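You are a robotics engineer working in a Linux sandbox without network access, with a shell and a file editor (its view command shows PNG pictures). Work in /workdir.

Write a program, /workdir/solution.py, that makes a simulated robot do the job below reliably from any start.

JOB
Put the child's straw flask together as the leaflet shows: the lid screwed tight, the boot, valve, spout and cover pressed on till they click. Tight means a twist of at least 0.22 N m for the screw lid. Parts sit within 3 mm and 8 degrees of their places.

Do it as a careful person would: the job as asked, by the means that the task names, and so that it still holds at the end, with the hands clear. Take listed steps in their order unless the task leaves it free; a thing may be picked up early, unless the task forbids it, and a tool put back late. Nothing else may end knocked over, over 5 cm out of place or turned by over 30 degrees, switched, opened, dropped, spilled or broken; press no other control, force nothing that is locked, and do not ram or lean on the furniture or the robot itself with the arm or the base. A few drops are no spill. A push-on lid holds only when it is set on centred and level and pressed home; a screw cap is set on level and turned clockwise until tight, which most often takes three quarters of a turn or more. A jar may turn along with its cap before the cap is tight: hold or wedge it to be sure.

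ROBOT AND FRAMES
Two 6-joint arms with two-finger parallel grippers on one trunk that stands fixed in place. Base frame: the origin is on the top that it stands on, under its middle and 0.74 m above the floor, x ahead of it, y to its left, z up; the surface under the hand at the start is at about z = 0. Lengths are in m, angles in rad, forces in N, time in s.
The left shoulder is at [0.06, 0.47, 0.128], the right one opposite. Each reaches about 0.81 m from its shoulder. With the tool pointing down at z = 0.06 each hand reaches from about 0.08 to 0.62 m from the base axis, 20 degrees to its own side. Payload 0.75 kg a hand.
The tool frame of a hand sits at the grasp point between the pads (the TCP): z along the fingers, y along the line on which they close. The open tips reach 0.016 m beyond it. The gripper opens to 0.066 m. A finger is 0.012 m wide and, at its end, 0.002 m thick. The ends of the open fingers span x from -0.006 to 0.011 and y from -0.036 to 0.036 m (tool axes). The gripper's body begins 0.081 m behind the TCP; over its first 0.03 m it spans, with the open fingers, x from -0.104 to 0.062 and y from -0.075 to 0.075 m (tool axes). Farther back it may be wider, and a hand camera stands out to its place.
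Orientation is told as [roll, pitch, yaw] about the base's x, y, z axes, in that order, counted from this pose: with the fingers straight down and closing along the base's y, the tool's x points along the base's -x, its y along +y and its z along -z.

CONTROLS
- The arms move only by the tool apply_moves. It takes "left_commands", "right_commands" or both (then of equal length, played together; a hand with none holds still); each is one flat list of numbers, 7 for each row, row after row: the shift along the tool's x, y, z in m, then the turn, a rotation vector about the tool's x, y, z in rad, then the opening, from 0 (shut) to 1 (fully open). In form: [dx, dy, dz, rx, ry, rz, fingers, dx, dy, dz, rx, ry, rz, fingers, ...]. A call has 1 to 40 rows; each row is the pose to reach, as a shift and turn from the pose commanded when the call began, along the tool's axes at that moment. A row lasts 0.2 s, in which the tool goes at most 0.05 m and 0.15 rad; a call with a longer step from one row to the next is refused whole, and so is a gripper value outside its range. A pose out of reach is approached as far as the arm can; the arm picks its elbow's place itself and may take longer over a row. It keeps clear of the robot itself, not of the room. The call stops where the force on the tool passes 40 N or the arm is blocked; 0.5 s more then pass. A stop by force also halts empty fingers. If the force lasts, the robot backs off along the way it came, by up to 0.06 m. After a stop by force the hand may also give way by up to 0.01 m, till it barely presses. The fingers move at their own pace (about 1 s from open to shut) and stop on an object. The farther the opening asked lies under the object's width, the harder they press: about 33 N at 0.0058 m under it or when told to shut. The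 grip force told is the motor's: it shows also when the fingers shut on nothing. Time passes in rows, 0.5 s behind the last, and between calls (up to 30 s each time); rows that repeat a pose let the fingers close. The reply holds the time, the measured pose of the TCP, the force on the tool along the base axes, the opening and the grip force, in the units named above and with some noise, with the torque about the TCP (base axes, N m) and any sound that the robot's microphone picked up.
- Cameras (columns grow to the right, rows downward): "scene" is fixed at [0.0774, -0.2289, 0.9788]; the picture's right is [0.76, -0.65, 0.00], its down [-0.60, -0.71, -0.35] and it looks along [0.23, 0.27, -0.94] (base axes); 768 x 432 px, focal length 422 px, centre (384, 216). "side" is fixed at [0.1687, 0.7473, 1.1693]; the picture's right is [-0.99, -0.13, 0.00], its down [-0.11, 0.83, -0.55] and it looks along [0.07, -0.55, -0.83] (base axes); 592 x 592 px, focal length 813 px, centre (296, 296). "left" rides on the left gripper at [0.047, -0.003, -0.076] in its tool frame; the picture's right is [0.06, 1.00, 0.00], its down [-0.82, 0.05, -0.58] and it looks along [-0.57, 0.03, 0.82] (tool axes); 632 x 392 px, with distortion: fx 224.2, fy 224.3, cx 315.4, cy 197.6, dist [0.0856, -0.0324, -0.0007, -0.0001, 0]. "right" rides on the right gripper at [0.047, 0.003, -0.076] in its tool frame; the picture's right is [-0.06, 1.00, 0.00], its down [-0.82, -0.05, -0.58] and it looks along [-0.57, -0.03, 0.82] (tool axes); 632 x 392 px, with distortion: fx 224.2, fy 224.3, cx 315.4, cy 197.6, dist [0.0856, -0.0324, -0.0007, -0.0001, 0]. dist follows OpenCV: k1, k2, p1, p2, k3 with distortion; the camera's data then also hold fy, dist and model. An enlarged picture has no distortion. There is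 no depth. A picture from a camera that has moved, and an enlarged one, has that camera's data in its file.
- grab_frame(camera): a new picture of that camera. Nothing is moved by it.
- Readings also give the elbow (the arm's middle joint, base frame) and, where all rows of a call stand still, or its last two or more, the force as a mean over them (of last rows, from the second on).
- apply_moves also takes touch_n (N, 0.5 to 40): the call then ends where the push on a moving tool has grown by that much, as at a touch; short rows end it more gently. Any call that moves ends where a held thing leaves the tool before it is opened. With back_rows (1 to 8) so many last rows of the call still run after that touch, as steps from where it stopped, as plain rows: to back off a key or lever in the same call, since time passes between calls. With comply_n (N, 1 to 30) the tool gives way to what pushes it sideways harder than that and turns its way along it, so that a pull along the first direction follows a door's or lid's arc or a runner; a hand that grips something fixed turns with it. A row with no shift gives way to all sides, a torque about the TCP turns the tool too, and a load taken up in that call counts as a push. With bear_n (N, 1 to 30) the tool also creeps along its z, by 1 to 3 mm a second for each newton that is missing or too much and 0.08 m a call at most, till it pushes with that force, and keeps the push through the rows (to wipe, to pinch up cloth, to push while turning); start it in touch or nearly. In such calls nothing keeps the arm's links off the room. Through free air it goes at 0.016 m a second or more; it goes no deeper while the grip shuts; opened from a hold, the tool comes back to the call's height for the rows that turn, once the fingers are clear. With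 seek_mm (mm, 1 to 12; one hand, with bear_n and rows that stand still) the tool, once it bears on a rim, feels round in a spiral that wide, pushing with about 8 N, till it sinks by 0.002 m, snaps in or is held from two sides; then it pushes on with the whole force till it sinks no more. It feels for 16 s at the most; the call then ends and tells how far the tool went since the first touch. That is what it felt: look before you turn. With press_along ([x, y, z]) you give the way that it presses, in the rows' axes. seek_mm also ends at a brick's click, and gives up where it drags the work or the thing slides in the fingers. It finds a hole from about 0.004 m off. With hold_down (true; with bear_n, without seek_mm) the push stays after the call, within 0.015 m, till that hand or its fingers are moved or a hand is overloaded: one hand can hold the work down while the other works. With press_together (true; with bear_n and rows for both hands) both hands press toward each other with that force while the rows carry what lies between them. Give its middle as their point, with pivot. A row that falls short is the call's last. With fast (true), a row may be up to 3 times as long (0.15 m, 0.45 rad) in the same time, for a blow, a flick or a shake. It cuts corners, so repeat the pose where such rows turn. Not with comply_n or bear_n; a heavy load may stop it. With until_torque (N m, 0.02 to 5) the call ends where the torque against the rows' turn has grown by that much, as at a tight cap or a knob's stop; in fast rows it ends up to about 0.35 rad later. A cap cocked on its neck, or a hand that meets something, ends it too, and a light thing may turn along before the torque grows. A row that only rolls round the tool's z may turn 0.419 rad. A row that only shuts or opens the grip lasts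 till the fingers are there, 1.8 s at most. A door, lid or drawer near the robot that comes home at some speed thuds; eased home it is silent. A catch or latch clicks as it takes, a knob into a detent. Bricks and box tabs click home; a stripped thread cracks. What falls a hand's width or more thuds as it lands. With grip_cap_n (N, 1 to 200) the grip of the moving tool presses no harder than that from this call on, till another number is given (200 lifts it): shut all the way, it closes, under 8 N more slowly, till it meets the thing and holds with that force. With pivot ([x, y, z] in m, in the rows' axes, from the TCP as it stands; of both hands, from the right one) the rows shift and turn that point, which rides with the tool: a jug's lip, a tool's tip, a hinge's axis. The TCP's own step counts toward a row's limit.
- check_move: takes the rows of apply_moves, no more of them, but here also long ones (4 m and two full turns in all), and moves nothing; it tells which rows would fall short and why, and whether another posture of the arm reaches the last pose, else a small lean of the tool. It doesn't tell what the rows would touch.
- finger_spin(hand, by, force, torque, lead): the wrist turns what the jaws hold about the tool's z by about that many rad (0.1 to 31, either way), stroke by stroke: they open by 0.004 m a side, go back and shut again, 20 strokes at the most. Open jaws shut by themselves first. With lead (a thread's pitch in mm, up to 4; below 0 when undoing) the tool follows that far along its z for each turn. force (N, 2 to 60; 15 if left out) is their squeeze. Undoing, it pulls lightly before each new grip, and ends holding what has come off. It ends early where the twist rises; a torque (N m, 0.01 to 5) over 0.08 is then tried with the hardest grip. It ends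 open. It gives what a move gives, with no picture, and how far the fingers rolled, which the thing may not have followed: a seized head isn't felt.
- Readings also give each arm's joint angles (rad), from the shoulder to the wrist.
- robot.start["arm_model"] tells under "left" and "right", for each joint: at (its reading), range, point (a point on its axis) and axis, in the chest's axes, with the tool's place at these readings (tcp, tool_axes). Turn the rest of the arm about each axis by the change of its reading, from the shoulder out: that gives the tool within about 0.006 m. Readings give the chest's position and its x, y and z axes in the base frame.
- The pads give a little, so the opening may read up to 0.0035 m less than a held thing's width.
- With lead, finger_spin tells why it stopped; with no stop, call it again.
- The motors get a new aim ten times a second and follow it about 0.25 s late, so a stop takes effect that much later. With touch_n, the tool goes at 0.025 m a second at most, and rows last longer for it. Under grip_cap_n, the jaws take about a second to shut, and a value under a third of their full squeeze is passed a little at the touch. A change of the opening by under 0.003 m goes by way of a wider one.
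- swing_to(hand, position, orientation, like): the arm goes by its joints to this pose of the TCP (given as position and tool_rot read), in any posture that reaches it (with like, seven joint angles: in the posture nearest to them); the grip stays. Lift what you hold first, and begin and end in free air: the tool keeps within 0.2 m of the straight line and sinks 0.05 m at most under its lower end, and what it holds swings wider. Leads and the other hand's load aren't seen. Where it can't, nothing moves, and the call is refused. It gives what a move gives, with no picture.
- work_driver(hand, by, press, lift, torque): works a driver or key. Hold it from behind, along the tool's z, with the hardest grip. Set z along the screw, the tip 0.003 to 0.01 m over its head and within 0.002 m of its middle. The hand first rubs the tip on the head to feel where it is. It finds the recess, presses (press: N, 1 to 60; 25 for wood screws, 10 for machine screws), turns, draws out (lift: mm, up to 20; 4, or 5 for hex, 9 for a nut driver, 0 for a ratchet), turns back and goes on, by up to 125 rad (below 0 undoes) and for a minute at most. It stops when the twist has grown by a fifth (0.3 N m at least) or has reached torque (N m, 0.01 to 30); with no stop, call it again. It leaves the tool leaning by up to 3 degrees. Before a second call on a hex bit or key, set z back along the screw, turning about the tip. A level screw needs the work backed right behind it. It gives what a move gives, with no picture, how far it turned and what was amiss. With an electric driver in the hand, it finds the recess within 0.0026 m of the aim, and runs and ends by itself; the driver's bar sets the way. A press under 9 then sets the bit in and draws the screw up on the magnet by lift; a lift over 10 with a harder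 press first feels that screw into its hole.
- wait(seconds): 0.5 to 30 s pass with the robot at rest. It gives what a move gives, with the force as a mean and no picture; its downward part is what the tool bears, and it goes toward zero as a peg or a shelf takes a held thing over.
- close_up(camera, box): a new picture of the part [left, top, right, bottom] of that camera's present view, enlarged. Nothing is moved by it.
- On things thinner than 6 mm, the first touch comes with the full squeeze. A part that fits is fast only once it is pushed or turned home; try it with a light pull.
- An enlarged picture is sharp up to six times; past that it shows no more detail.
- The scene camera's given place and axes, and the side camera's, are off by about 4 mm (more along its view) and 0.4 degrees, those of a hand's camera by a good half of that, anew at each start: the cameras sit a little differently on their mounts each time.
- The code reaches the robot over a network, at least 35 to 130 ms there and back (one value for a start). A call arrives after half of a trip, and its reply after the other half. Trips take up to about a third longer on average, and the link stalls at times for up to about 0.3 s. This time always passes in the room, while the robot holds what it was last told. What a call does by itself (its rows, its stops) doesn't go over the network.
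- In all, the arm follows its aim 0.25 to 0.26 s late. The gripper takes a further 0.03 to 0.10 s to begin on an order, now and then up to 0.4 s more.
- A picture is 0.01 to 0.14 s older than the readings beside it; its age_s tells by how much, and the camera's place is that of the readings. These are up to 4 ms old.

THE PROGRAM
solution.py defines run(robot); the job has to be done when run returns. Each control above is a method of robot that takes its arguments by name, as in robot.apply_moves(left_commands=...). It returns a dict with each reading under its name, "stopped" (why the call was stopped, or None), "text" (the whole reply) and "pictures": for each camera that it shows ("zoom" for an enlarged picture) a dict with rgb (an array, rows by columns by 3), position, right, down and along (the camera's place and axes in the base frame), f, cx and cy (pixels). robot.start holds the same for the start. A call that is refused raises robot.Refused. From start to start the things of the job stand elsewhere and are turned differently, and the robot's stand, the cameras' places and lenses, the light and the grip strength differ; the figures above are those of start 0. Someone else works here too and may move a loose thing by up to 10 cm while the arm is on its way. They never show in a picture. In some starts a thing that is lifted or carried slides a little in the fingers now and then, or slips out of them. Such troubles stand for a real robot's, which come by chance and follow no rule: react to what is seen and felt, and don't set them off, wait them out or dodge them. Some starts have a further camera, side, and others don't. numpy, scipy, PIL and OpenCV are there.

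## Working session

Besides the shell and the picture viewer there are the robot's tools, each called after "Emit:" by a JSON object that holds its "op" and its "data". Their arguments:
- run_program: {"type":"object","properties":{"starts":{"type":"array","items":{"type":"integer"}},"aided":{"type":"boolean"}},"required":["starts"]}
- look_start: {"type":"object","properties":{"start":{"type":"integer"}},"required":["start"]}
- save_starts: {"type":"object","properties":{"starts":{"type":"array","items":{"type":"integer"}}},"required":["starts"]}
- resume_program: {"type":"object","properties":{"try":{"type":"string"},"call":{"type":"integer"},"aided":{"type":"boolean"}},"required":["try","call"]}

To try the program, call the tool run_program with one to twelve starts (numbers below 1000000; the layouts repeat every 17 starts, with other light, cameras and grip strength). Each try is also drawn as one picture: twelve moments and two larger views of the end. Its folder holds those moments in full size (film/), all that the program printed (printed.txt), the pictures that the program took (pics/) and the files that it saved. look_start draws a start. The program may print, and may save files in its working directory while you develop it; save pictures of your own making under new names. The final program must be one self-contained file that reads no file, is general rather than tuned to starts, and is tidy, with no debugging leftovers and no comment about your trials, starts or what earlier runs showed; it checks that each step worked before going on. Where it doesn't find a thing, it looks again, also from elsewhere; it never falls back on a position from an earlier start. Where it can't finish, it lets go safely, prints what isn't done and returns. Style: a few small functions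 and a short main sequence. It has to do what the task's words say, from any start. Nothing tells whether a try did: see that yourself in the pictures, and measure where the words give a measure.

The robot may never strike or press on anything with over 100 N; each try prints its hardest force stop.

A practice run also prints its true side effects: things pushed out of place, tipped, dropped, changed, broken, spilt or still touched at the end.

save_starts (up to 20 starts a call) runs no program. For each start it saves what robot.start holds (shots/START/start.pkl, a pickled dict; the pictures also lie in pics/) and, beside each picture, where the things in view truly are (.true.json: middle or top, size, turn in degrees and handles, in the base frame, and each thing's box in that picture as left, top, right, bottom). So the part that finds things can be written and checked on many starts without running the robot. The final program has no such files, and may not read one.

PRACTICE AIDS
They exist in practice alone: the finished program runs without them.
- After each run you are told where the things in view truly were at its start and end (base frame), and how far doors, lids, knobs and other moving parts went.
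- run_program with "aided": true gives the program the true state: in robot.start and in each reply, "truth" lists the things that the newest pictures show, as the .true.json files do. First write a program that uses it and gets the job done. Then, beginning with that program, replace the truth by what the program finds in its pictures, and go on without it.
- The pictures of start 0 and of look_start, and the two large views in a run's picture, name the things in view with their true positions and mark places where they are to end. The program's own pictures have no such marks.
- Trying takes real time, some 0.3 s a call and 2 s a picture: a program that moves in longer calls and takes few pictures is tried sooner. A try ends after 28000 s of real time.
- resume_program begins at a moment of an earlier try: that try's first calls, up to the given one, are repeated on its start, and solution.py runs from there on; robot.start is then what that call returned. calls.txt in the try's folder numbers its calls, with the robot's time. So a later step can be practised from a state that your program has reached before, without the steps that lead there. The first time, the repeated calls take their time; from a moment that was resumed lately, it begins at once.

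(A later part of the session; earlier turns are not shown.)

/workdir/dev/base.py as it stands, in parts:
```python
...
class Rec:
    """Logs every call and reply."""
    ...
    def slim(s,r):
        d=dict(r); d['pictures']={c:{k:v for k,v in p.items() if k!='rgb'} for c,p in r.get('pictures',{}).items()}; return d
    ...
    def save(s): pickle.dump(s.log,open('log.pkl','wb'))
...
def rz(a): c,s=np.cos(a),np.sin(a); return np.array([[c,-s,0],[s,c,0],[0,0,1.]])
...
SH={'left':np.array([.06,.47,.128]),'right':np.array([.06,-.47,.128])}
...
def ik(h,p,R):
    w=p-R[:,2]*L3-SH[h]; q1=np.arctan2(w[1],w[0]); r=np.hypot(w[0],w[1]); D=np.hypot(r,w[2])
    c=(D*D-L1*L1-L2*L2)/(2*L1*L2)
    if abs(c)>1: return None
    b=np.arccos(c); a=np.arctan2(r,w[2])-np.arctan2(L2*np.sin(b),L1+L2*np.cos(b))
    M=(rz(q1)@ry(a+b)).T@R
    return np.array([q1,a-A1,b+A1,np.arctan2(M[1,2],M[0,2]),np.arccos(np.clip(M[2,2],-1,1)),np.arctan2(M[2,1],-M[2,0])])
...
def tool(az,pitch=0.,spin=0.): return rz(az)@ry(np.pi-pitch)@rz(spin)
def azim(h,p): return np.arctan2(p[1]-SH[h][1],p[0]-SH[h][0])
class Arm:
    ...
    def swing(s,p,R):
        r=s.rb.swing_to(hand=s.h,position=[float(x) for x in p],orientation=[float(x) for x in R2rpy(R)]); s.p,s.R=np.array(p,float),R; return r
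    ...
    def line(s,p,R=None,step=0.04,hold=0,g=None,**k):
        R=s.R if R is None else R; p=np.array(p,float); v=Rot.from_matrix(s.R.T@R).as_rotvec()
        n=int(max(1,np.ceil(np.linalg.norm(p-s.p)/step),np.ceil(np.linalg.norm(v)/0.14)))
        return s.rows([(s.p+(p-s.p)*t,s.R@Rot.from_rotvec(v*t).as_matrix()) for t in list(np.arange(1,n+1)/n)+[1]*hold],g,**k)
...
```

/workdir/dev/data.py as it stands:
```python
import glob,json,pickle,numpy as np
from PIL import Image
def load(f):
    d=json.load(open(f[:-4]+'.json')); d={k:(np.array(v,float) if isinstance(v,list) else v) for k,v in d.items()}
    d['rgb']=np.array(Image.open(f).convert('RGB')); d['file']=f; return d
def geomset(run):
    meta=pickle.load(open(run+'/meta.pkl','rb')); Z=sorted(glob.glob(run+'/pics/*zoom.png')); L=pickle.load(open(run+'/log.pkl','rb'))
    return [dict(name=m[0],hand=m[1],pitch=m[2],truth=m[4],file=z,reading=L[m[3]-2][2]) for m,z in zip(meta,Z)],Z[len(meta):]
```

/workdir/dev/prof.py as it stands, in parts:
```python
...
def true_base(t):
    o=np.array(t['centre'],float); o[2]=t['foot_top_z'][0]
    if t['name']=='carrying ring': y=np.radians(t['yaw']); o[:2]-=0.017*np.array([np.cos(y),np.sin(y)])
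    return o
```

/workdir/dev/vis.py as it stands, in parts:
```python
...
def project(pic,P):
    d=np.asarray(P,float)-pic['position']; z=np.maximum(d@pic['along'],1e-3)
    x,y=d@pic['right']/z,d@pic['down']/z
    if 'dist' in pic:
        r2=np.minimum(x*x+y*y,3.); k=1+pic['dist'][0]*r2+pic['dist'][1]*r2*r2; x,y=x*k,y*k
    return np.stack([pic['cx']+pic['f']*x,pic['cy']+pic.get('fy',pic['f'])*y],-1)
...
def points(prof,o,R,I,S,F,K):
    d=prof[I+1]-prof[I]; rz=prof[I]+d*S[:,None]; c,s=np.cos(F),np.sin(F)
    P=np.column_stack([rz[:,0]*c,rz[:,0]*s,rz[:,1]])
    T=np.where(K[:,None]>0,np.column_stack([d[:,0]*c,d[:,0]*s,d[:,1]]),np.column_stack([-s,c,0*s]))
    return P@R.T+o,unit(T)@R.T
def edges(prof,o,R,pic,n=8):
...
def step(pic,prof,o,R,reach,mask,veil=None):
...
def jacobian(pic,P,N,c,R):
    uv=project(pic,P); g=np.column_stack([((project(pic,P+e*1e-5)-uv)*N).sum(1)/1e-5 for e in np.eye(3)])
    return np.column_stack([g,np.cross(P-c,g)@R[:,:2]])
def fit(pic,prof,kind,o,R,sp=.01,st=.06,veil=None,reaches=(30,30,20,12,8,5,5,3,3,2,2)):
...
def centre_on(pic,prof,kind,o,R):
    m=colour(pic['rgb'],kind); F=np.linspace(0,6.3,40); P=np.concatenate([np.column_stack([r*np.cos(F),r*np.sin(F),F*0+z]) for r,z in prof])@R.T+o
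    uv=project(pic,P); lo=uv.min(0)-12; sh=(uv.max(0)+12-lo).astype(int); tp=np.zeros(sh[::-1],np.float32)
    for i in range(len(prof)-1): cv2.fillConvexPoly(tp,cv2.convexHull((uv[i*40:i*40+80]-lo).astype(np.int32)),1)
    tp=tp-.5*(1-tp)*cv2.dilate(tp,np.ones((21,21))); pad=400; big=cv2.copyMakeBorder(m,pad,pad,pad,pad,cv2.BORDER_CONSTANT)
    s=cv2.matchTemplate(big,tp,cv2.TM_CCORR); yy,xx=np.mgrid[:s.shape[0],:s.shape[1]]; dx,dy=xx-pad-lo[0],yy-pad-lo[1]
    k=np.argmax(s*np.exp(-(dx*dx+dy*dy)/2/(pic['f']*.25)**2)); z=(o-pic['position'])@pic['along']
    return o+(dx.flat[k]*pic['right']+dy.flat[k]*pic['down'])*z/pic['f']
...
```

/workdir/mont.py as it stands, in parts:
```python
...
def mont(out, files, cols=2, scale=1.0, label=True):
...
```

View /workdir/tmp/a.png

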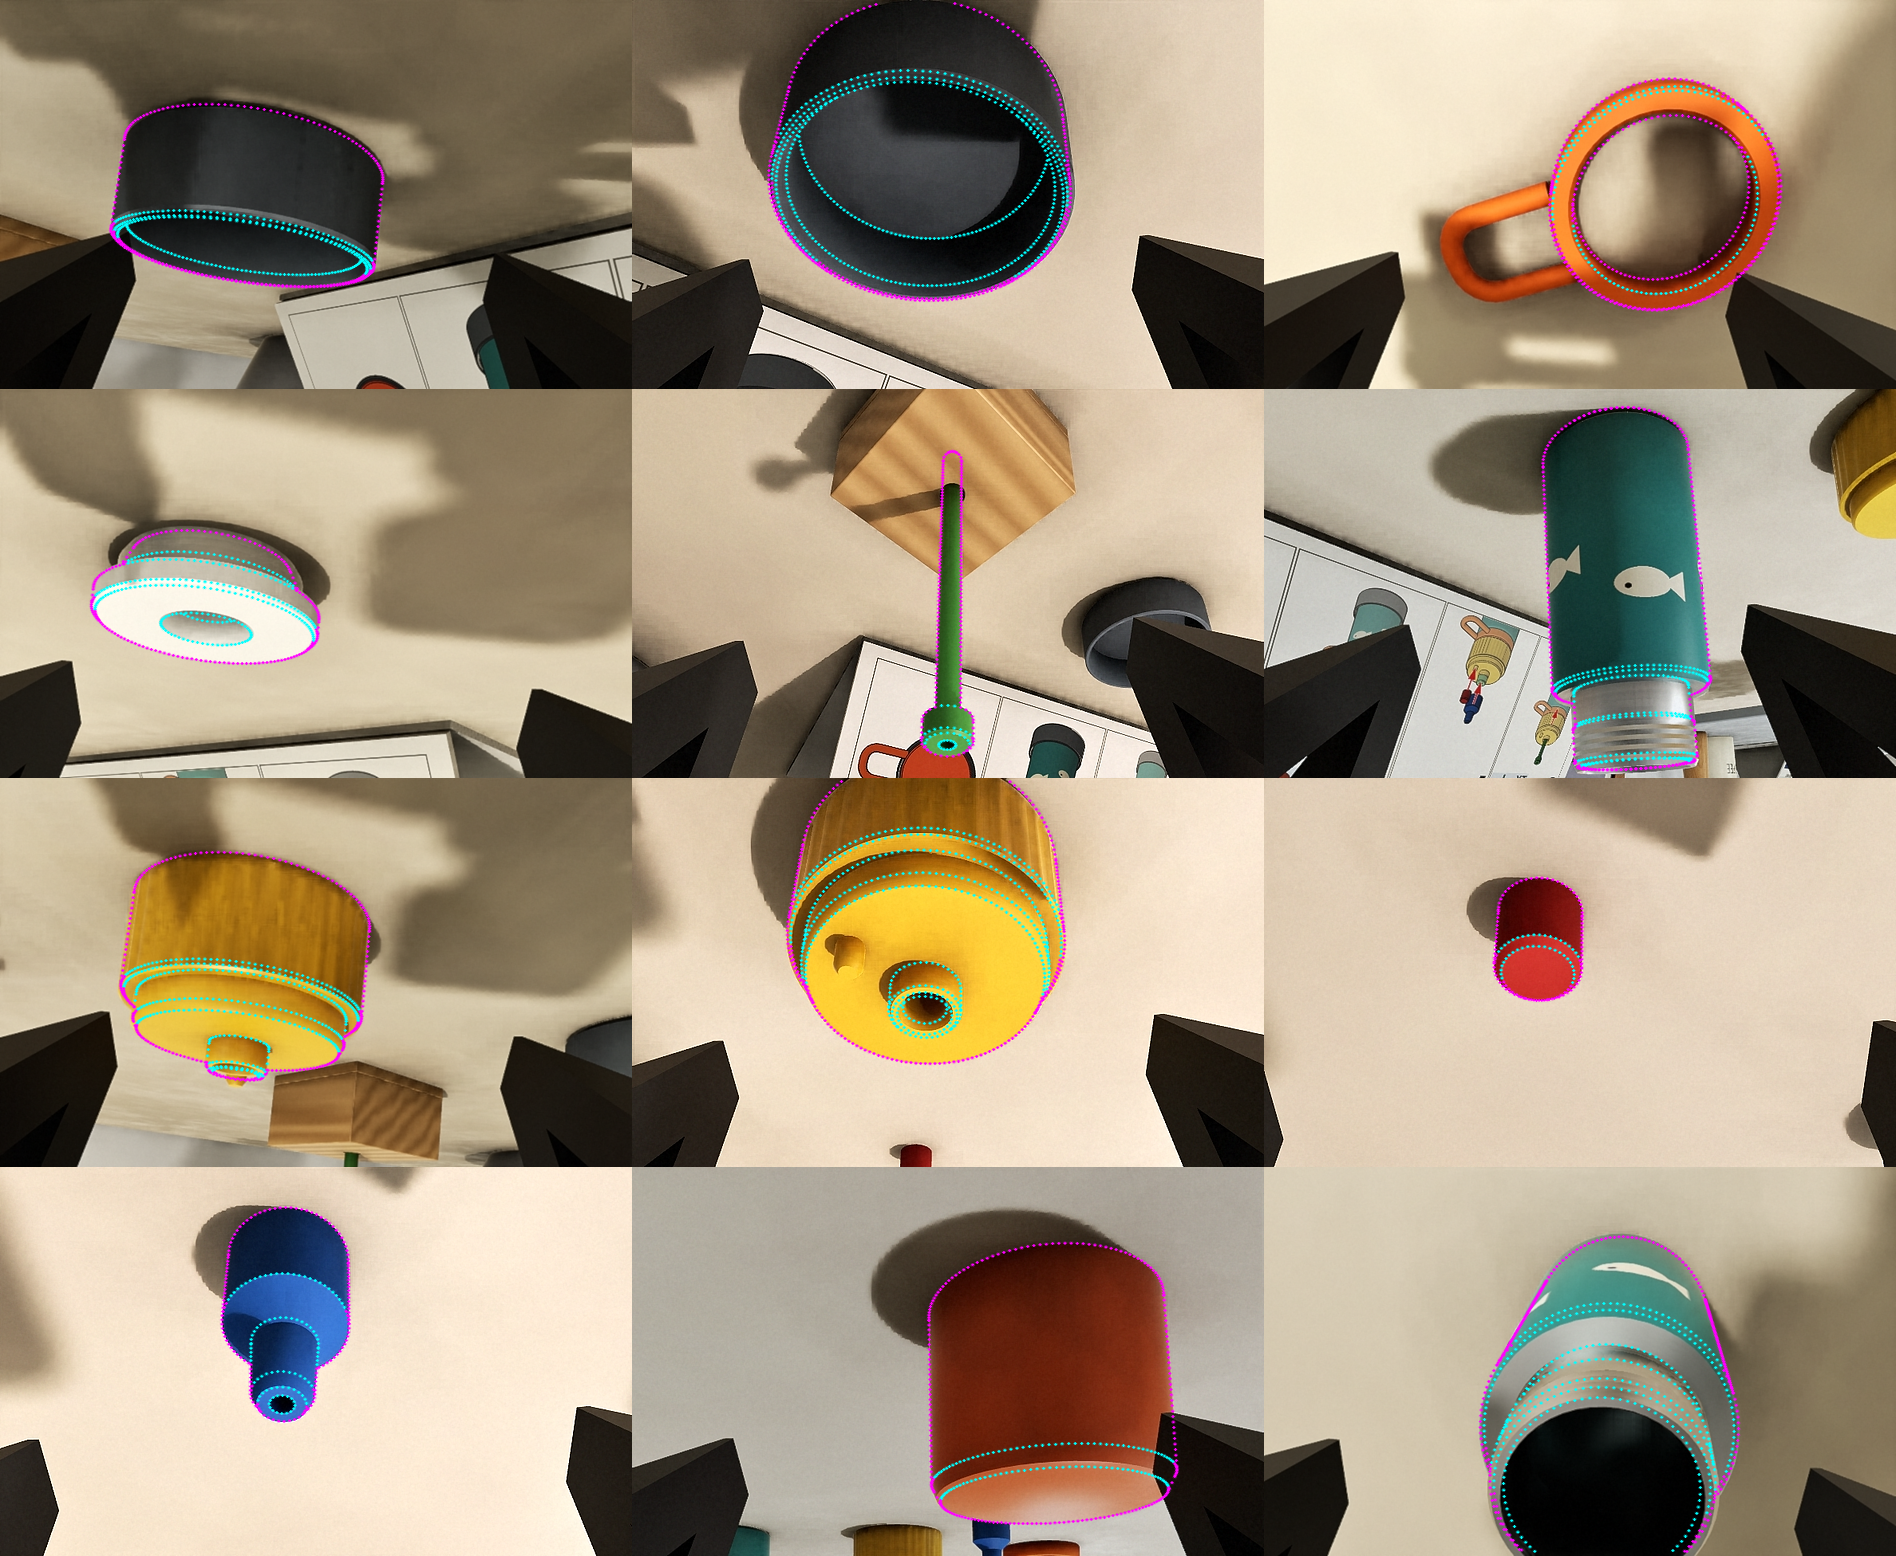

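```bash
cd /workdir; cat > solution.py <<'E'
import sys,os; sys.path.insert(0,'/workdir/dev')
from base import *
import vis,prof
np.set_printoptions(precision=4,suppress=True,linewidth=200)
def run(robot):
    rb=Rec(robot); so=sys.stdout; sys.stdout=open('out.txt','w'); M=[]
    try: geom(rb,M)
    finally: rb.save(); pickle.dump(M,open('views.pkl','wb')); sys.stdout.close(); sys.stdout=so
def box(pic,n,o,R,m):
    F=np.linspace(0,6.3,20); P=np.concatenate([np.column_stack([r*np.cos(F),r*np.sin(F),F*0+z]) for r,z in prof.PR[n]])@R.T+o
    uv=vis.project(pic,P); H,W=pic['rgb'].shape[:2]; return [int(x) for x in np.clip(np.r_[uv.min(0)-m,uv.max(0)+m],0,[W,H,W,H])]
def geom(rb,M):
    T={t['name']:t for t in rb.start['truth']}
    arms={h:Arm(rb,h) for h in('left','right')}
    for h,sg in(('left',1),('right',-1)):
        arms[h].swing([.3,.47*sg,.3],tool(0))
    r=rb.grab_frame(camera='scene'); T.update({t['name']:t for t in r['truth']})
    for cam in [c for c in ('scene','side') if c in rb.start['pictures']]:
        pic=rb.start['pictures'][cam]
        for n,s in prof.SHORT.items():
            o=prof.true_base(T[n]); b=box(pic,s,o,np.eye(3),14)
            if min(b[2]-b[0],b[3]-b[1])<20: continue
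            z=rb.close_up(camera=cam,box=b)['pictures']['zoom']; M.append(dict(n=s,cam=cam,pic=z,o0=o,o=o,R=np.eye(3)))
    for n,s in prof.SHORT.items():
        t=T[n]; c=np.array(t['centre']); o0=prof.true_base(t)
        for h in('left','right'):
            A=arms[h]; az=azim(h,c); moved=False
            for pt,spin in ((0,0),(0,1.5),(0,-1.5),(0.5,0),(0.9,0)):
                R=tool(az,pt,spin); u=rz(az-spin)[:,0]; ang=pt+0.30
                c[2]=t['foot_top_z'][1]-min(.02,t['size'][2]/2); dist=.125
                cam=c-dist*(u*np.sin(ang)+np.array([0,0,-np.cos(ang)]))
                p=cam-R@[0.047,0,-0.076]
                q=ik(h,p,R)
                if q is None or np.hypot(*(p-SH[h])[:2])<0.2+0.15*pt or q[4]<0.15 or q[2]<0.6: continue
                pts=np.array([p+R@[x,y,z] for x,y,z in [(0,0,.016),(0,.036,.016),(0,-.036,.016),(0,.055,-.04),(0,-.055,-.04),(.062,0,-.081),(0,.075,-.081),(0,-.075,-.081),(-.11,0,-.081),(.062,0,-.11),(0,0,-.2)]])
                ok=pts[:,2].min()>0.022 and np.hypot(pts[:,0],pts[:,1]).min()>0.08
                for m,o in T.items():
                    if m==n: continue
                    if 'leaflet' in m: ok&=not np.any((pts[:,0]>o['centre'][0]-.13+0.6*pts[:,2])&(abs(pts[:,1]-o['centre'][1])<.26))
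                    else: ok&=not np.any((np.hypot(*(pts[:,:2]-o['centre'][:2]).T)<o['size'][0]/2+0.04)&(pts[:,2]<o['foot_top_z'][1]+0.03))
                if not ok: continue
                up=np.array([p[0],p[1],max(0.19,p[2])])
                if ik(h,up,R) is None: continue
                A.line([*A.p[:2],max(A.p[2],0.19)]); A.swing(up,R); A.line(p,hold=2); moved=True
                rd=rb.slim(rb.last); pic=rb.grab_frame(camera=h)['pictures'][h]; P=prof.PR[s]
                o=vis.centre_on(pic,P if s!='flask' else P[:5],prof.COL[s],o0,np.eye(3)); o,Q,_=vis.fit(pic,P,prof.COL[s],o,np.eye(3),reaches=(12,12,8,5,3,2))
                z=rb.close_up(camera=h,box=box(pic,s,o,Q,7))['pictures']['zoom']; M.append(dict(n=s,cam=h,pic=z,full=pic,o0=o0,o=o,R=Q,pitch=pt,spin=spin,reading=rd))
            if moved: A.line([*A.p[:2],max(A.p[2],0.2)]); A.swing([.3,.47*(1 if h=='left' else -1),.3],tool(0))
    for h in arms:
        A=arms[h]; p=np.array([.2,.2 if h=='left' else -.2,.2]); A.swing(p,tool(azim(h,p)))
        for g in (1,.6,.25,0):
            A.line(A.p,g=g,hold=5); rd=rb.slim(rb.wait(seconds=1)); z=rb.close_up(camera=h,box=[225,120,405,232])['pictures']['zoom']
            M.append(dict(n='fingers',cam=h,pic=z,full=rb.grab_frame(camera=h)['pictures'][h],reading=rd))
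        A.swing([.3,.47*(1 if h=='left' else -1),.3],tool(0))
E
```

```text
(no output)
```

Emit:
{"op": "run_program", "data": {"starts": [12,14,9,3], "aided": true}}

```text
start 12: the program ran to its end; ended at 240 s after 235 calls; force stops 0; side effects: none; picture: runs/008_start12/film.png
truly, at the start (base frame, m): rubber flask boot middle [0.277, -0.233, 0.011], turned -127.0 degrees; carrying ring middle [0.331, 0.066, 0.005], turned 70.0 degrees; mouth seal middle [0.228, 0.122, 0.006], turned -119.0 degrees; drinking straw middle [0.391, -0.336, 0.07], turned 86.0 degrees; small steel flask middle [0.363, -0.071, 0.058], turned 117.0 degrees; screw lid middle [0.139, -0.341, 0.019], turned -71.0 degrees; air valve middle [0.293, -0.13, 0.006], turned -54.0 degrees; drinking spout middle [0.111, -0.016, 0.017], turned 60.0 degrees; spout cover middle [0.235, -0.008, 0.023], turned -151.0 degrees; straw flask leaflet middle [0.559, -0.018, 0.133], turned -84.0 degrees; straw holder middle [0.391, -0.336, 0.018], turned -88.0 degrees; round vase middle [0.61, -0.43, 0.095], turned -70.0 degrees
truly, at the end (base frame, m): rubber flask boot middle [0.277, -0.233, 0.011], turned -127.0 degrees; carrying ring middle [0.331, 0.066, 0.005], turned 70.0 degrees; mouth seal middle [0.228, 0.122, 0.006], turned -119.0 degrees; drinking straw middle [0.391, -0.336, 0.07], turned 86.0 degrees; small steel flask middle [0.363, -0.071, 0.058], turned 117.0 degrees; screw lid middle [0.139, -0.341, 0.019], turned -71.0 degrees; air valve middle [0.293, -0.13, 0.006], turned -54.0 degrees; drinking spout middle [0.111, -0.016, 0.017], turned 60.0 degrees; spout cover middle [0.235, -0.008, 0.023], turned -151.0 degrees; straw holder middle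 [0.391, -0.336, 0.018], turned -88.0 degrees; round vase middle [0.61, -0.43, 0.095], turned -70.0 degrees; photo frame middle [0.633, 0.411, 0.104], turned -78.0 degrees

start 14: the program ran to its end; ended at 250 s after 243 calls; force stops 0; side effects: none; picture: runs/008_start14/film.png
truly, at the start (base frame, m): rubber flask boot middle [0.269, -0.059, 0.011], turned -96.0 degrees; carrying ring middle [0.583, 0.162, 0.005], turned -5.0 degrees; mouth seal middle [0.432, 0.033, 0.006], turned -58.0 degrees; drinking straw middle [0.277, -0.498, 0.07], turned 93.0 degrees; small steel flask middle [0.2, 0.27, 0.058], turned 163.0 degrees; screw lid middle [0.381, -0.146, 0.019], turned -46.0 degrees; air valve middle [0.409, -0.306, 0.006], turned -64.0 degrees; drinking spout middle [0.338, -0.329, 0.017], turned 65.0 degrees; spout cover middle [0.27, -0.22, 0.023], turned 43.0 degrees; straw holder middle [0.277, -0.498, 0.018], turned -81.0 degrees; straw flask leaflet middle [0.647, -0.17, 0.133], turned -85.0 degrees; photo frame middle [0.683, 0.311, 0.104], turned -78.0 degrees
truly, at the end (base frame, m): rubber flask boot middle [0.269, -0.059, 0.011], turned -96.0 degrees; carrying ring middle [0.583, 0.162, 0.005], turned -5.0 degrees; mouth seal middle [0.432, 0.033, 0.006], turned -58.0 degrees; drinking straw middle [0.277, -0.498, 0.07], turned 93.0 degrees; small steel flask middle [0.2, 0.27, 0.058], turned 163.0 degrees; screw lid middle [0.381, -0.146, 0.019], turned -46.0 degrees; air valve middle [0.409, -0.306, 0.006], turned -64.0 degrees; drinking spout middle [0.338, -0.329, 0.017], turned 65.0 degrees; spout cover middle [0.27, -0.22, 0.023], turned 43.0 degrees; straw holder middle [0.277, -0.498, 0.018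], turned -81.0 degrees; round vase middle [0.66, -0.53, 0.095], turned -70.0 degrees; photo frame middle [0.683, 0.311, 0.104], turned -78.0 degrees

start 9: the program ran to its end; ended at 248 s after 248 calls; force stops 0; side effects: none; picture: runs/008_start9/film.png
truly, at the start (base frame, m): rubber flask boot middle [0.338, -0.1, 0.011], turned 25.0 degrees; carrying ring middle [0.365, 0.166, 0.005], turned 122.0 degrees; mouth seal middle [0.177, 0.174, 0.006], turned -53.0 degrees; drinking straw middle [0.395, -0.401, 0.07], turned 95.0 degrees; small steel flask middle [0.24, 0.065, 0.058], turned -146.0 degrees; screw lid middle [0.246, -0.37, 0.019], turned 71.0 degrees; air valve middle [0.417, 0.052, 0.006], turned 57.0 degrees; drinking spout middle [0.308, -0.206, 0.017], turned 118.0 degrees; spout cover middle [0.182, -0.065, 0.023], turned 31.0 degrees; straw flask leaflet middle [0.596, -0.024, 0.133], turned -96.0 degrees; straw holder middle [0.395, -0.401, 0.018], turned -79.0 degrees
truly, at the end (base frame, m): rubber flask boot middle [0.338, -0.1, 0.011], turned 25.0 degrees; carrying ring middle [0.365, 0.166, 0.005], turned 122.0 degrees; mouth seal middle [0.177, 0.174, 0.006], turned -53.0 degrees; drinking straw middle [0.395, -0.401, 0.07], turned 95.0 degrees; small steel flask middle [0.24, 0.065, 0.058], turned -146.0 degrees; screw lid middle [0.246, -0.37, 0.019], turned 71.0 degrees; air valve middle [0.417, 0.052, 0.006], turned 57.0 degrees; drinking spout middle [0.308, -0.206, 0.017], turned 118.0 degrees; spout cover middle [0.182, -0.065, 0.023], turned 31.0 degrees; straw holder middle [0.395, -0.401, 0.018], turned -79.0 degrees; round vase middle [0.66, -0.43, 0.095], turned -70.0 degrees;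 photo frame middle [0.683, 0.411, 0.104], turned -78.0 degrees

start 3: the program crashed; ended at 124 s after 137 calls; force stops 0; side effects: none; picture: runs/008_start3/film.png
truly, at the start (base frame, m): rubber flask boot middle [0.267, -0.178, 0.011], turned 148.0 degrees; carrying ring middle [0.329, 0.215, 0.005], turned -4.0 degrees; mouth seal middle [0.419, 0.188, 0.006], turned 116.0 degrees; drinking straw middle [0.386, -0.318, 0.07], turned 65.0 degrees; small steel flask middle [0.298, -0.007, 0.058], turned -156.0 degrees; screw lid middle [0.148, 0.002, 0.019], turned -157.0 degrees; air valve middle [0.212, 0.044, 0.006], turned 156.0 degrees; drinking spout middle [0.308, -0.3, 0.017], turned 49.0 degrees; spout cover middle [0.33, -0.454, 0.023], turned 12.0 degrees; straw flask leaflet middle [0.586, -0.042, 0.133], turned -87.0 degrees; straw holder middle [0.386, -0.318, 0.018], turned -109.0 degrees; round vase middle [0.61, -0.43, 0.095], turned -70.0 degrees
truly, at the end (base frame, m): rubber flask boot middle [0.267, -0.178, 0.011], turned 148.0 degrees; carrying ring middle [0.329, 0.215, 0.005], turned -4.0 degrees; mouth seal middle [0.419, 0.188, 0.006], turned 116.0 degrees; drinking straw middle [0.386, -0.318, 0.07], turned 65.0 degrees; small steel flask middle [0.298, -0.007, 0.058], turned -156.0 degrees; screw lid middle [0.148, 0.002, 0.019], turned -157.0 degrees; air valve middle [0.212, 0.044, 0.006], turned 156.0 degrees; drinking spout middle [0.308, -0.3, 0.017], turned 49.0 degrees; spout cover middle [0.33, -0.454, 0.023], turned 12.0 degrees; straw flask leaflet middle [0.586, -0.042, 0.133], turned -87.0 degrees; straw holder middle [0.386, -0.318, 0.018], turned -109.0 degrees; photo frame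 middle [0.633, 0.411, 0.104], turned -78.0 degrees
Traceback (most recent call last):
  File "solution.py", line 7, in run
    try: geom(rb,M)
         ~~~~^^^^^^
  File "solution.py", line 46, in geom
    o=vis.centre_on(pic,P if s!='flask' else P[:5],prof.COL[s],o0,np.eye(3)); o,Q,_=vis.fit(pic,P,prof.COL[s],o,np.eye(3),reaches=(12,12,8,5,3,2))
                                                                                    ~~~~~~~^^^^^^^^^^^^^^^^^^^^^^^^^^^^^^^^^^^^^^^^^^^^^^^^^^^^^^^
  File "/workdir/dev/vis.py", line 92, in fit
    P,uv,N,off,w,par=step(pic,prof,c-R[:,2]*h,R,reach,mask if reach>3 else None,veil)
                     ~~~~^^^^^^^^^^^^^^^^^^^^^^^^^^^^^^^^^^^^^^^^^^^^^^^^^^^^^^^^^^^^
  File "/workdir/dev/vis.py", line 81, in step
    m=scan(mask,uv,N,t); resp=-cv2.GaussianBlur(np.gradient(m,axis=1),(0,1),1.5); off,s=peak(resp,t,reach); w=ramp(s,.04,.12)
  File "/workdir/dev/vis.py", line 54, in scan
    return cv2.remap(img,g[...,0],g[...,1],cv2.INTER_LINEAR,borderMode=cv2.BORDER_REPLICATE)
           ~~~~~~~~~^^^^^^^^^^^^^^^^^^^^^^^^^^^^^^^^^^^^^^^^^^^^^^^^^^^^^^^^^^^^^^^^^^^^^^^^
cv2.error: OpenCV(4.12.0) /io/opencv/modules/imgproc/src/imgwarp.cpp:1703: error: (-215:Assertion failed) !_map1.empty() in function 'remap'
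```

```bash
cd /workdir; cat > tmp/f2.py <<'E'
import sys,time; sys.path[:0]=['dev','.']
from data import *; from vis import *; from prof import *; from mont import mont
import collections
V=[]
for s in (12,14,9,3):
    for m in pickle.load(open(f'runs/008_start{s}/views.pkl','rb')): m['start']=s; V.append(m)
pickle.dump(V,open('tmp/views.pkl','wb'))
print(collections.Counter((m['n'],m.get('pitch','fix')) for m in V))
def pick(n,pt,k=0):
    c=[m for m in V if m['n']==n and m.get('pitch')==pt]; c.sort(key=lambda m:-cv2.Laplacian(m['pic']['rgb'],cv2.CV_32F).var()); return Image.fromarray(c[min(k,len(c)-1)]['pic']['rgb'][::-1,::-1])
F=[m for m in V if m['n']=='fingers' and m['start']==12 and m['cam']=='right']; print([m['reading']['right_opening'] for m in F])
mont('tmp/a.png',[pick('flask',.9),pick('flask',.5),pick('seal',.9),pick('seal',.5),pick('ring',.9),pick('ring',.5),pick('boot',.5),pick('lid',.9),pick('straw',.9)]+[Image.fromarray(F[i]['pic']['rgb']) for i in (0,2)]+[Image.fromarray(F[3]['full']['rgb'])],3,1)
E
rm -f tmp/a.png; python3 tmp/f2.py
```

```text
Counter({('fingers', 'fix'): 24, ('flask', 0): 14, ('straw', 0): 12, ('boot', 0): 11, ('cover', 0): 11, ('boot', 'fix'): 8, ('ring', 'fix'): 8, ('seal', 'fix'): 8, ('straw', 'fix'): 8, ('flask', 'fix'): 8, ('lid', 'fix'): 8, ('valve', 'fix'): 8, ('spout', 'fix'): 8, ('cover', 'fix'): 8, ('boot', 0.5): 6, ('ring', 0): 6, ('lid', 0): 6, ('spout', 0): 6, ('flask', 0.5): 5, ('seal', 0): 4, ('seal', 0.5): 4, ('valve', 0.5): 4, ('cover', 0.5): 4, ('cover', 0.9): 4, ('ring', 0.5): 3, ('straw', 0.5): 3, ('ring', 0.9): 3, ('flask', 0.9): 2, ('spout', 0.5): 2, ('seal', 0.9): 1, ('boot', 0.9): 1, ('lid', 0.9): 1, ('lid', 0.5): 1, ('valve', 0): 1, ('valve', 0.9): 1, ('spout', 0.9): 1})
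[0.066, 0.0401, 0.017, 0.0]Traceback (most recent call last):
  File "/workdir/tmp/f2.py", line 12, in <module>
    mont('tmp/a.png',[pick('flask',.9),pick('flask',.5),pick('seal',.9),pick('seal',.5),pick('ring',.9),pick('ring',.5),pick('boot',.5),pick('lid',.9),pick('straw',.9)]+[Image.fromarray(F[i]['pic']['rgb']) for i in (0,2)]+[Image.fromarray(F[3]['full']['rgb'])],3,1)
                                                                                                                                                       ~~~~^^^^^^^^^^^^
  File "/workdir/tmp/f2.py", line 10, in pick
    c=[m for m in V if m['n']==n and m.get('pitch')==pt]; c.sort(key=lambda m:-cv2.Laplacian(m['pic']['rgb'],cv2.CV_32F).var()); return Image.fromarray(c[min(k,len(c)-1)]['pic']['rgb'][::-1,::-1])
                                                                                                                                                        ~^^^^^^^^^^^^^^^^^
IndexError: list index out of range
```

View /workdir/tmp/a.png

```text
The path /workdir/tmp/a.png does not exist. Please provide a valid path.
```

```bash
cd /workdir; sed -i "s/pick('straw',.9)/pick('straw',.5)/" tmp/f2.py; python3 tmp/f2.py >/dev/null
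```

```text
(no output)
```

View /workdir/tmp/a.png

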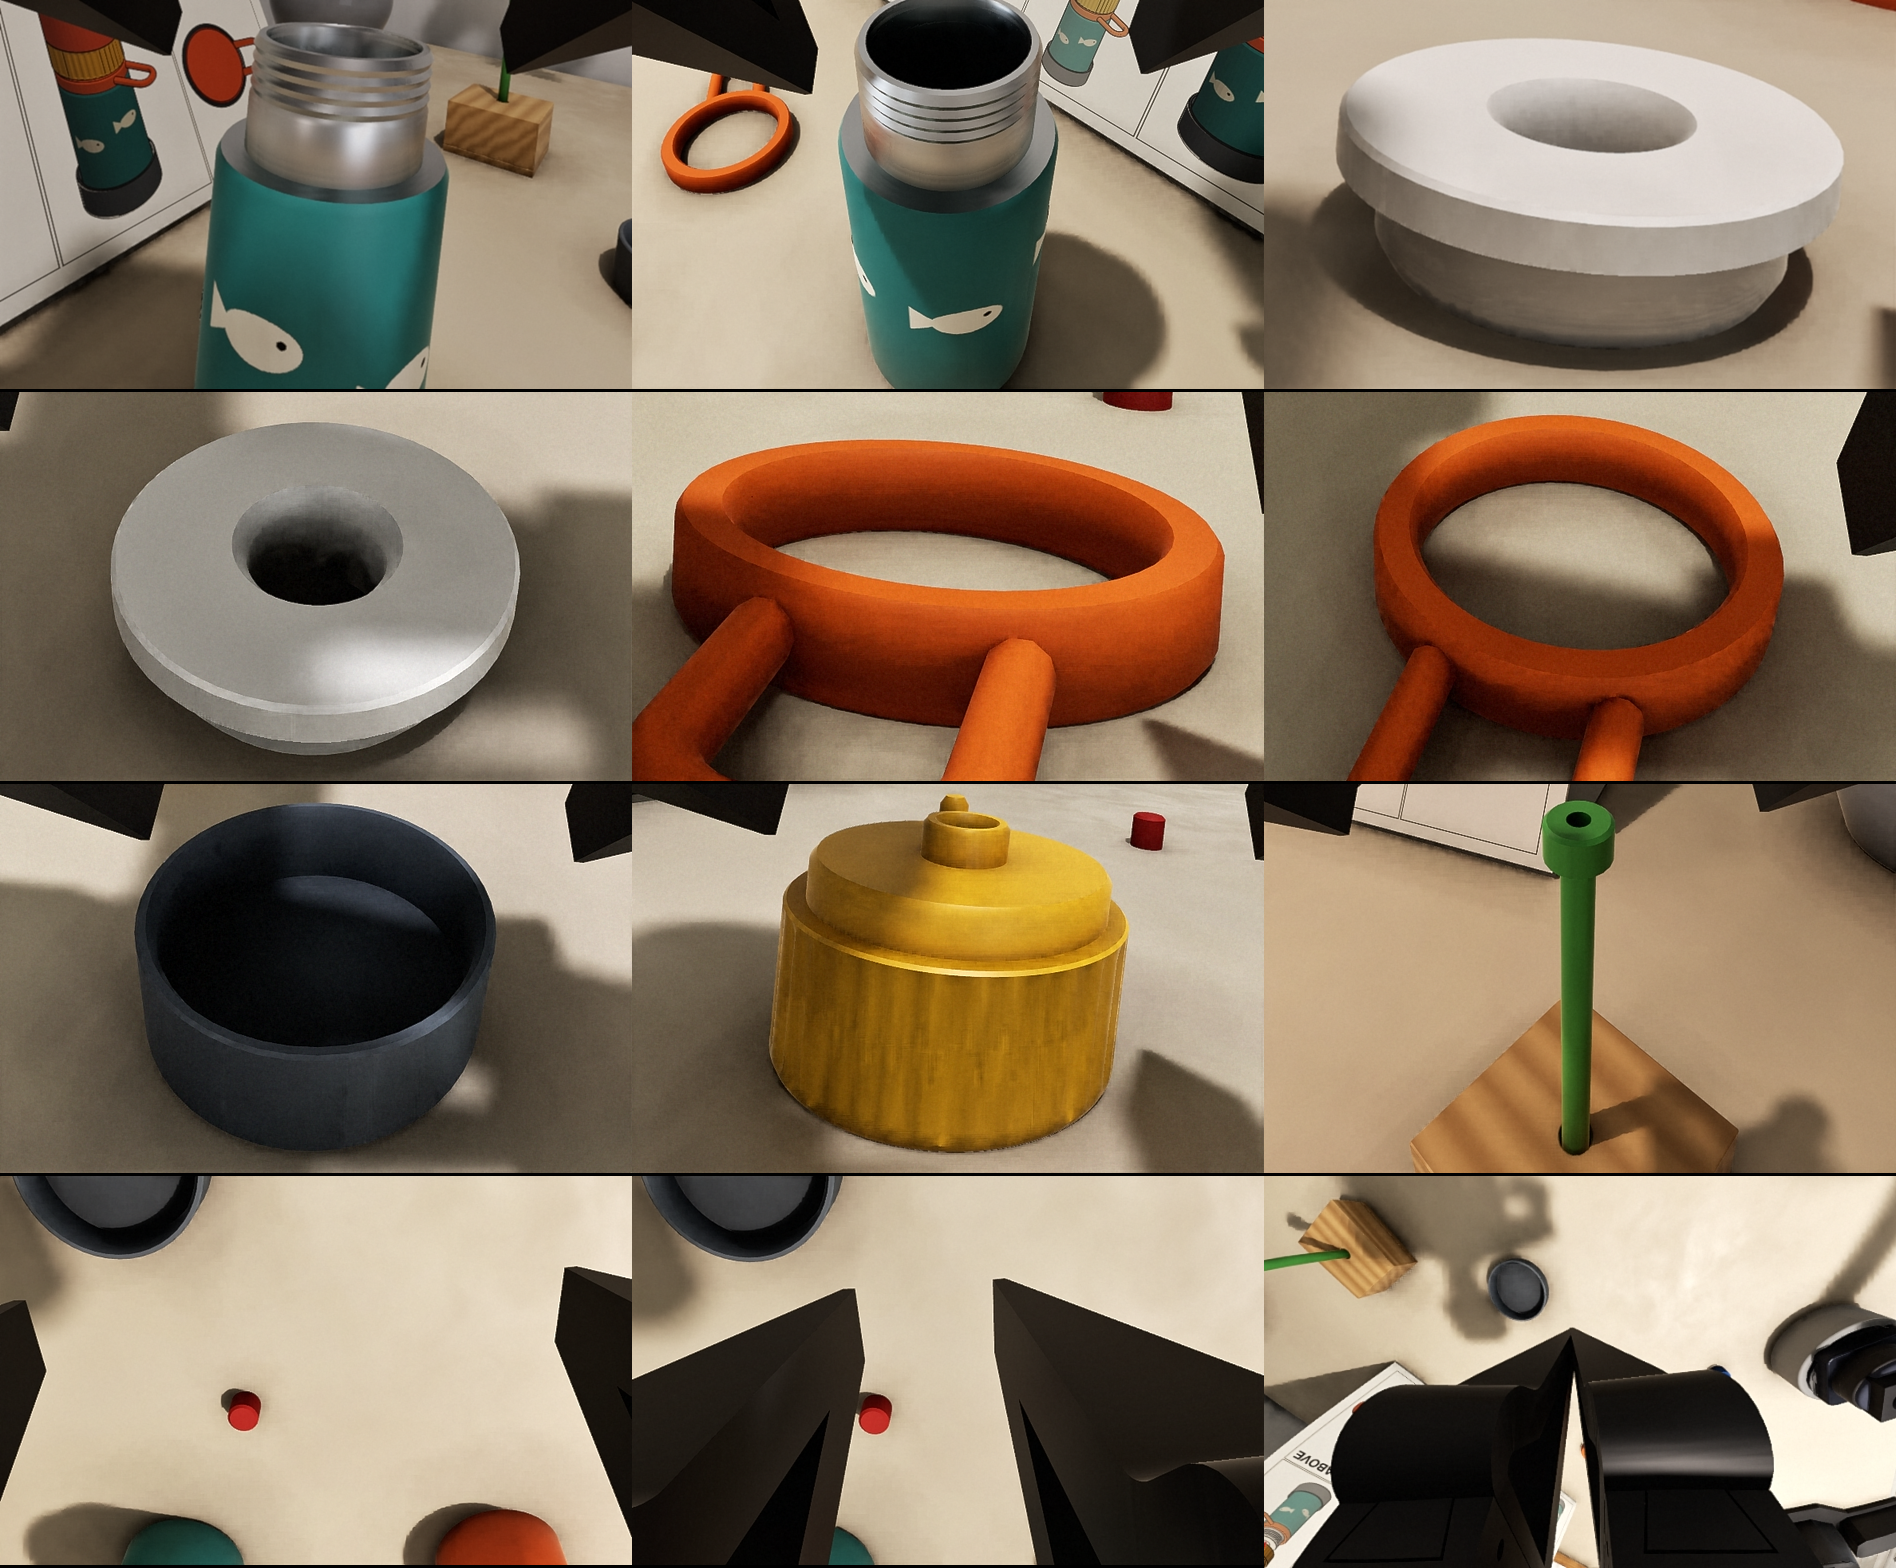

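```bash
cd /workdir; cat > dev/bundle.py <<'E'
import sys,time; sys.path[:0]=['/workdir/dev','/workdir']
from data import *; from vis import *; import prof
np.set_printoptions(precision=2,suppress=True,linewidth=200)
SPEC=dict(
boot=("(0,0),(31,0),(31,a),(b,H),(c,H),(d,e),(d,f),(0,f)",dict(a=21,b=30.2,c=29.5,d=28,e=18,f=3,H=22)),
flask=("(0,0),(a,0),(27.5,b),(27.5,c),(d,e),(f,e),(f,g),(h,g+.8),(h,i),(j,H),(k,H),(k,5),(0,5)",dict(a=26,b=1.5,c=89,d=26.8,e=91,f=20.3,g=103,h=21.2,i=114.5,j=20,k=18.2,H=116)),
ring=("(a,0),(b,0),(27.5,c),(27.5,d),(e,H),(f,H),(g,h),(g,i),(a,0)",dict(a=23.5,b=27,c=.5,d=9.3,e=26.8,f=22.7,g=21.8,h=9,i=2,H=10)),
seal=("(6.5,0),(a,0),(b,c),(b,d),(21,d),(21,e),(f,H),(g,H),(h,i),(h,0)",dict(a=16,b=17.6,c=3,d=8,e=11.4,f=20.4,g=8.5,h=6.5,i=9,H=12)),
lid=("(0,0),(a,0),(R,b),(R,c),(d,e),(f,e),(f,g),(h,i),(j,i),(j,k),(l,H),(m,H),(n,o),(n,20),(0,20)",dict(R=28,a=27.3,b=.7,c=23.2,d=27.3,e=24,f=24.5,g=29,h=23.3,i=31.5,j=7,k=37,l=6.3,m=5.3,n=4.3,o=36,H=38)),
straw=("(0,0),(2.5,0),(a,2),(a,b),(R,b),(R,c),(d,H),(e,H),(e,100),(0,100)",dict(a=3.5,b=121,c=129,d=6,e=2.3,H=130,R=7)),
spout=("(0,0),(R,0),(R,a),(b,c),(d,e),(f,H),(g,H),(g,20),(0,20)",dict(R=10.5,a=16,b=5.5,c=20,d=5,e=31,f=3.8,g=2,H=33)),
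valve=("(0,0),(R,0),(R,a),(b,H),(0,H)",dict(a=11,b=5,H=12,R=6)),
cover=("(0,0),(R,0),(R,a),(b,H),(0,H)",dict(a=43,b=26.5,H=46,R=28)))
def mk(n,v): return np.array(eval('['+SPEC[n][0]+']',{},v),float)/1e3
def bundle(n,views,v,iters=6):
    keys=list(v); v0=dict(v); sd=np.array([.02 if k=='R' else .25 if k=='H' else 1.5 for k in keys])
    for it in range(iters):
        P0=mk(n,v); H=np.diag(1/sd**2); g=H@np.array([v0[k]-v[k] for k in keys]); sc=[]
        for m in views:
            pic=m['pic']; fix=m['cam'] in('scene','side')
            try: o,R,inf=fit(pic,P0,prof.COL[n],m['o'],m['R'] if not fix else np.eye(3),st=.007 if fix else .06,reaches=(12,12,8,5,3,3,3) if it==0 else (3,3,2))
            except Exception as e: m['score']=0; continue
            m['o'],m['R'],m['score']=o,R,inf['score']; sc.append(inf['score'])
            if inf['score']<.3: continue
            P,uv,N,off,w,par=step(pic,P0,o,R,4 if it<iters-2 else 2.5,None); J=jacobian(pic,P,N,o,R); G=[]
            for k in keys:
                Pk,_=points(mk(n,{**v,k:v[k]+.01}),o,R,*par); G.append(((project(pic,Pk)-uv)*N).sum(1)/.01)
            G=np.array(G).T; w=w/(1+(off/(2.5 if it<iters-2 else 1))**2)**2*(.3 if fix else 1)
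            A=(J.T*w)@J+np.diag(1/np.array([.01]*3+[.007 if fix else .06]*2)**2); B=(J.T*w)@G; K=np.linalg.solve(A,B)
            H+=(G.T*w)@G-B.T@K; g+=(G.T*w)@off-K.T@((J.T*w)@off)
        x=np.linalg.solve(H,g); v={k:v[k]+d for k,d in zip(keys,x)}
    s=np.sqrt(np.diag(np.linalg.inv(H)))
    print(n,' '.join('%s=%.2f%s'%(k,v[k],'?' if e>.15 else '') for k,e in zip(keys,s)),'| score',np.round(np.percentile(sc,[10,50,90]),2))
    return v
if __name__=='__main__':
    V=pickle.load(open('/workdir/tmp/views.pkl','rb'))
    S=geomset('runs/007_start7')[0]+geomset('runs/007_start10')[0]
    for s,(o,R) in zip(S,pickle.load(open('tmp/f1.pkl','rb'))):
        V.append(dict(n=prof.SHORT[s['name']],cam=s['hand'],pic=load(s['file']),o0=prof.true_base(s['truth']),o=o,R=R,pitch=s['pitch'],spin=0,reading=s['reading'],start=7 if 'start7' in s['file'] else 10))
    out={}
    for n in SPEC:
        views=[m for m in V if m['n']==n]
        for m in views:
            if m['cam'] in('scene','side'): m['o']=centre_on(m['pic'],prof.PR[n] if n!='flask' else prof.PR[n][:5],prof.COL[n],m['o0'],np.eye(3))
        out[n]=bundle(n,views,dict(SPEC[n][1]),8)
        for m in views: m['pic'].pop('soft',0)
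    pickle.dump((V,out),open('tmp/bundle.pkl','wb'))
E
time python3 dev/bundle.py
```

```text
boot a=20.85 b=30.57 c=30.52 d=27.81 e=17.53 f=4.08 H=21.86 | score [0.38 0.55 0.63]
flask a=25.20? b=2.28? c=87.90? d=26.90 e=91.24? f=20.42 g=103.51? h=21.24 i=114.06? j=20.11 k=18.40 H=116.01? | score [0.29 0.43 0.62]
ring a=22.29 b=27.22 c=0.21 d=8.97 e=26.86 f=22.76 g=21.73 h=8.52 i=1.03 H=10.09 | score [0.58 0.67 0.78]
seal a=16.30 b=17.45 c=2.50 d=7.60 e=11.09 f=20.99 g=8.83 h=7.17 i=8.76 H=11.20 | score [0.22 0.7  0.83]
lid R=28.00 a=26.57? b=1.06? c=24.30? d=28.00 e=24.37? f=24.64 g=30.09? h=23.65 i=31.89? j=7.20 k=37.50? l=6.64 m=5.35 n=4.13 o=36.24? H=37.89? | score [0.65 0.69 0.79]
straw a=3.57 b=121.42? c=128.65? d=6.34 e=2.37 H=130.05? R=6.98 | score [0.65 0.74 0.79]
spout R=10.50 a=15.93 b=5.52 c=21.00 d=5.03 e=30.86 f=4.02 g=1.94 H=33.01 | score [0.79 0.84 0.89]
valve a=10.97 b=5.00 H=12.00 R=6.00 | score [0.76 0.87 0.9 ]
cover a=41.07 b=26.78 H=45.16 R=28.01 | score [0.7  0.79 0.85]
real	1m11.260s
user	1m10.389s
sys	0m1.002s
```

```bash
cd /workdir
cat > tmp/f3.py <<'E'
import sys; sys.path[:0]=['dev','.']
from bundle import *; from mont import mont
V,out=pickle.load(open('tmp/bundle.pkl','rb'))
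def pick(n,pt,k=0):
    c=[m for m in V if m['n']==n and m.get('pitch')==pt]; c.sort(key=lambda m:-cv2.Laplacian(m['pic']['rgb'],cv2.CV_32F).var()); m=c[min(k,len(c)-1)]
    img=m['pic']['rgb'].copy()
    if n=='boot': img=(255*(img/255.)**.5).astype(np.uint8)
    img=cv2.resize(img,None,fx=1.5,fy=1.5,interpolation=cv2.INTER_CUBIC)
    P,uv,N,outer,par=edges(mk(n,out[n]),m['o'],m['R'],m['pic'],12)
    for p in uv*1.5-.5: cv2.circle(img,(int(p[0]*8),int(p[1]*8)),8,(255,0,255) if n!='cover' else (0,255,255),-1,cv2.LINE_AA,3)
    return Image.fromarray(img[::-1,::-1][:,130:-130])
mont('tmp/a.png',[pick('flask',.9),pick('flask',.5),pick('seal',.9),pick('boot',.5),pick('cover',.9),pick('lid',.9)],3,1)
for n in out:
    print(n,[(m['start'],m['cam'][:2],m.get('pitch'),round(m['score'],2)) for m in V if m['n']==n and m['score']<.3].__len__(),len([m for m in V if m['n']==n]))
E
rm -f tmp/a.png; python3 tmp/f3.py
```

```text
boot 1 34
flask 6 36
ring 2 22
seal 5 23
lid 0 20
straw 1 26
spout 0 19
valve 0 18
cover 0 32
```

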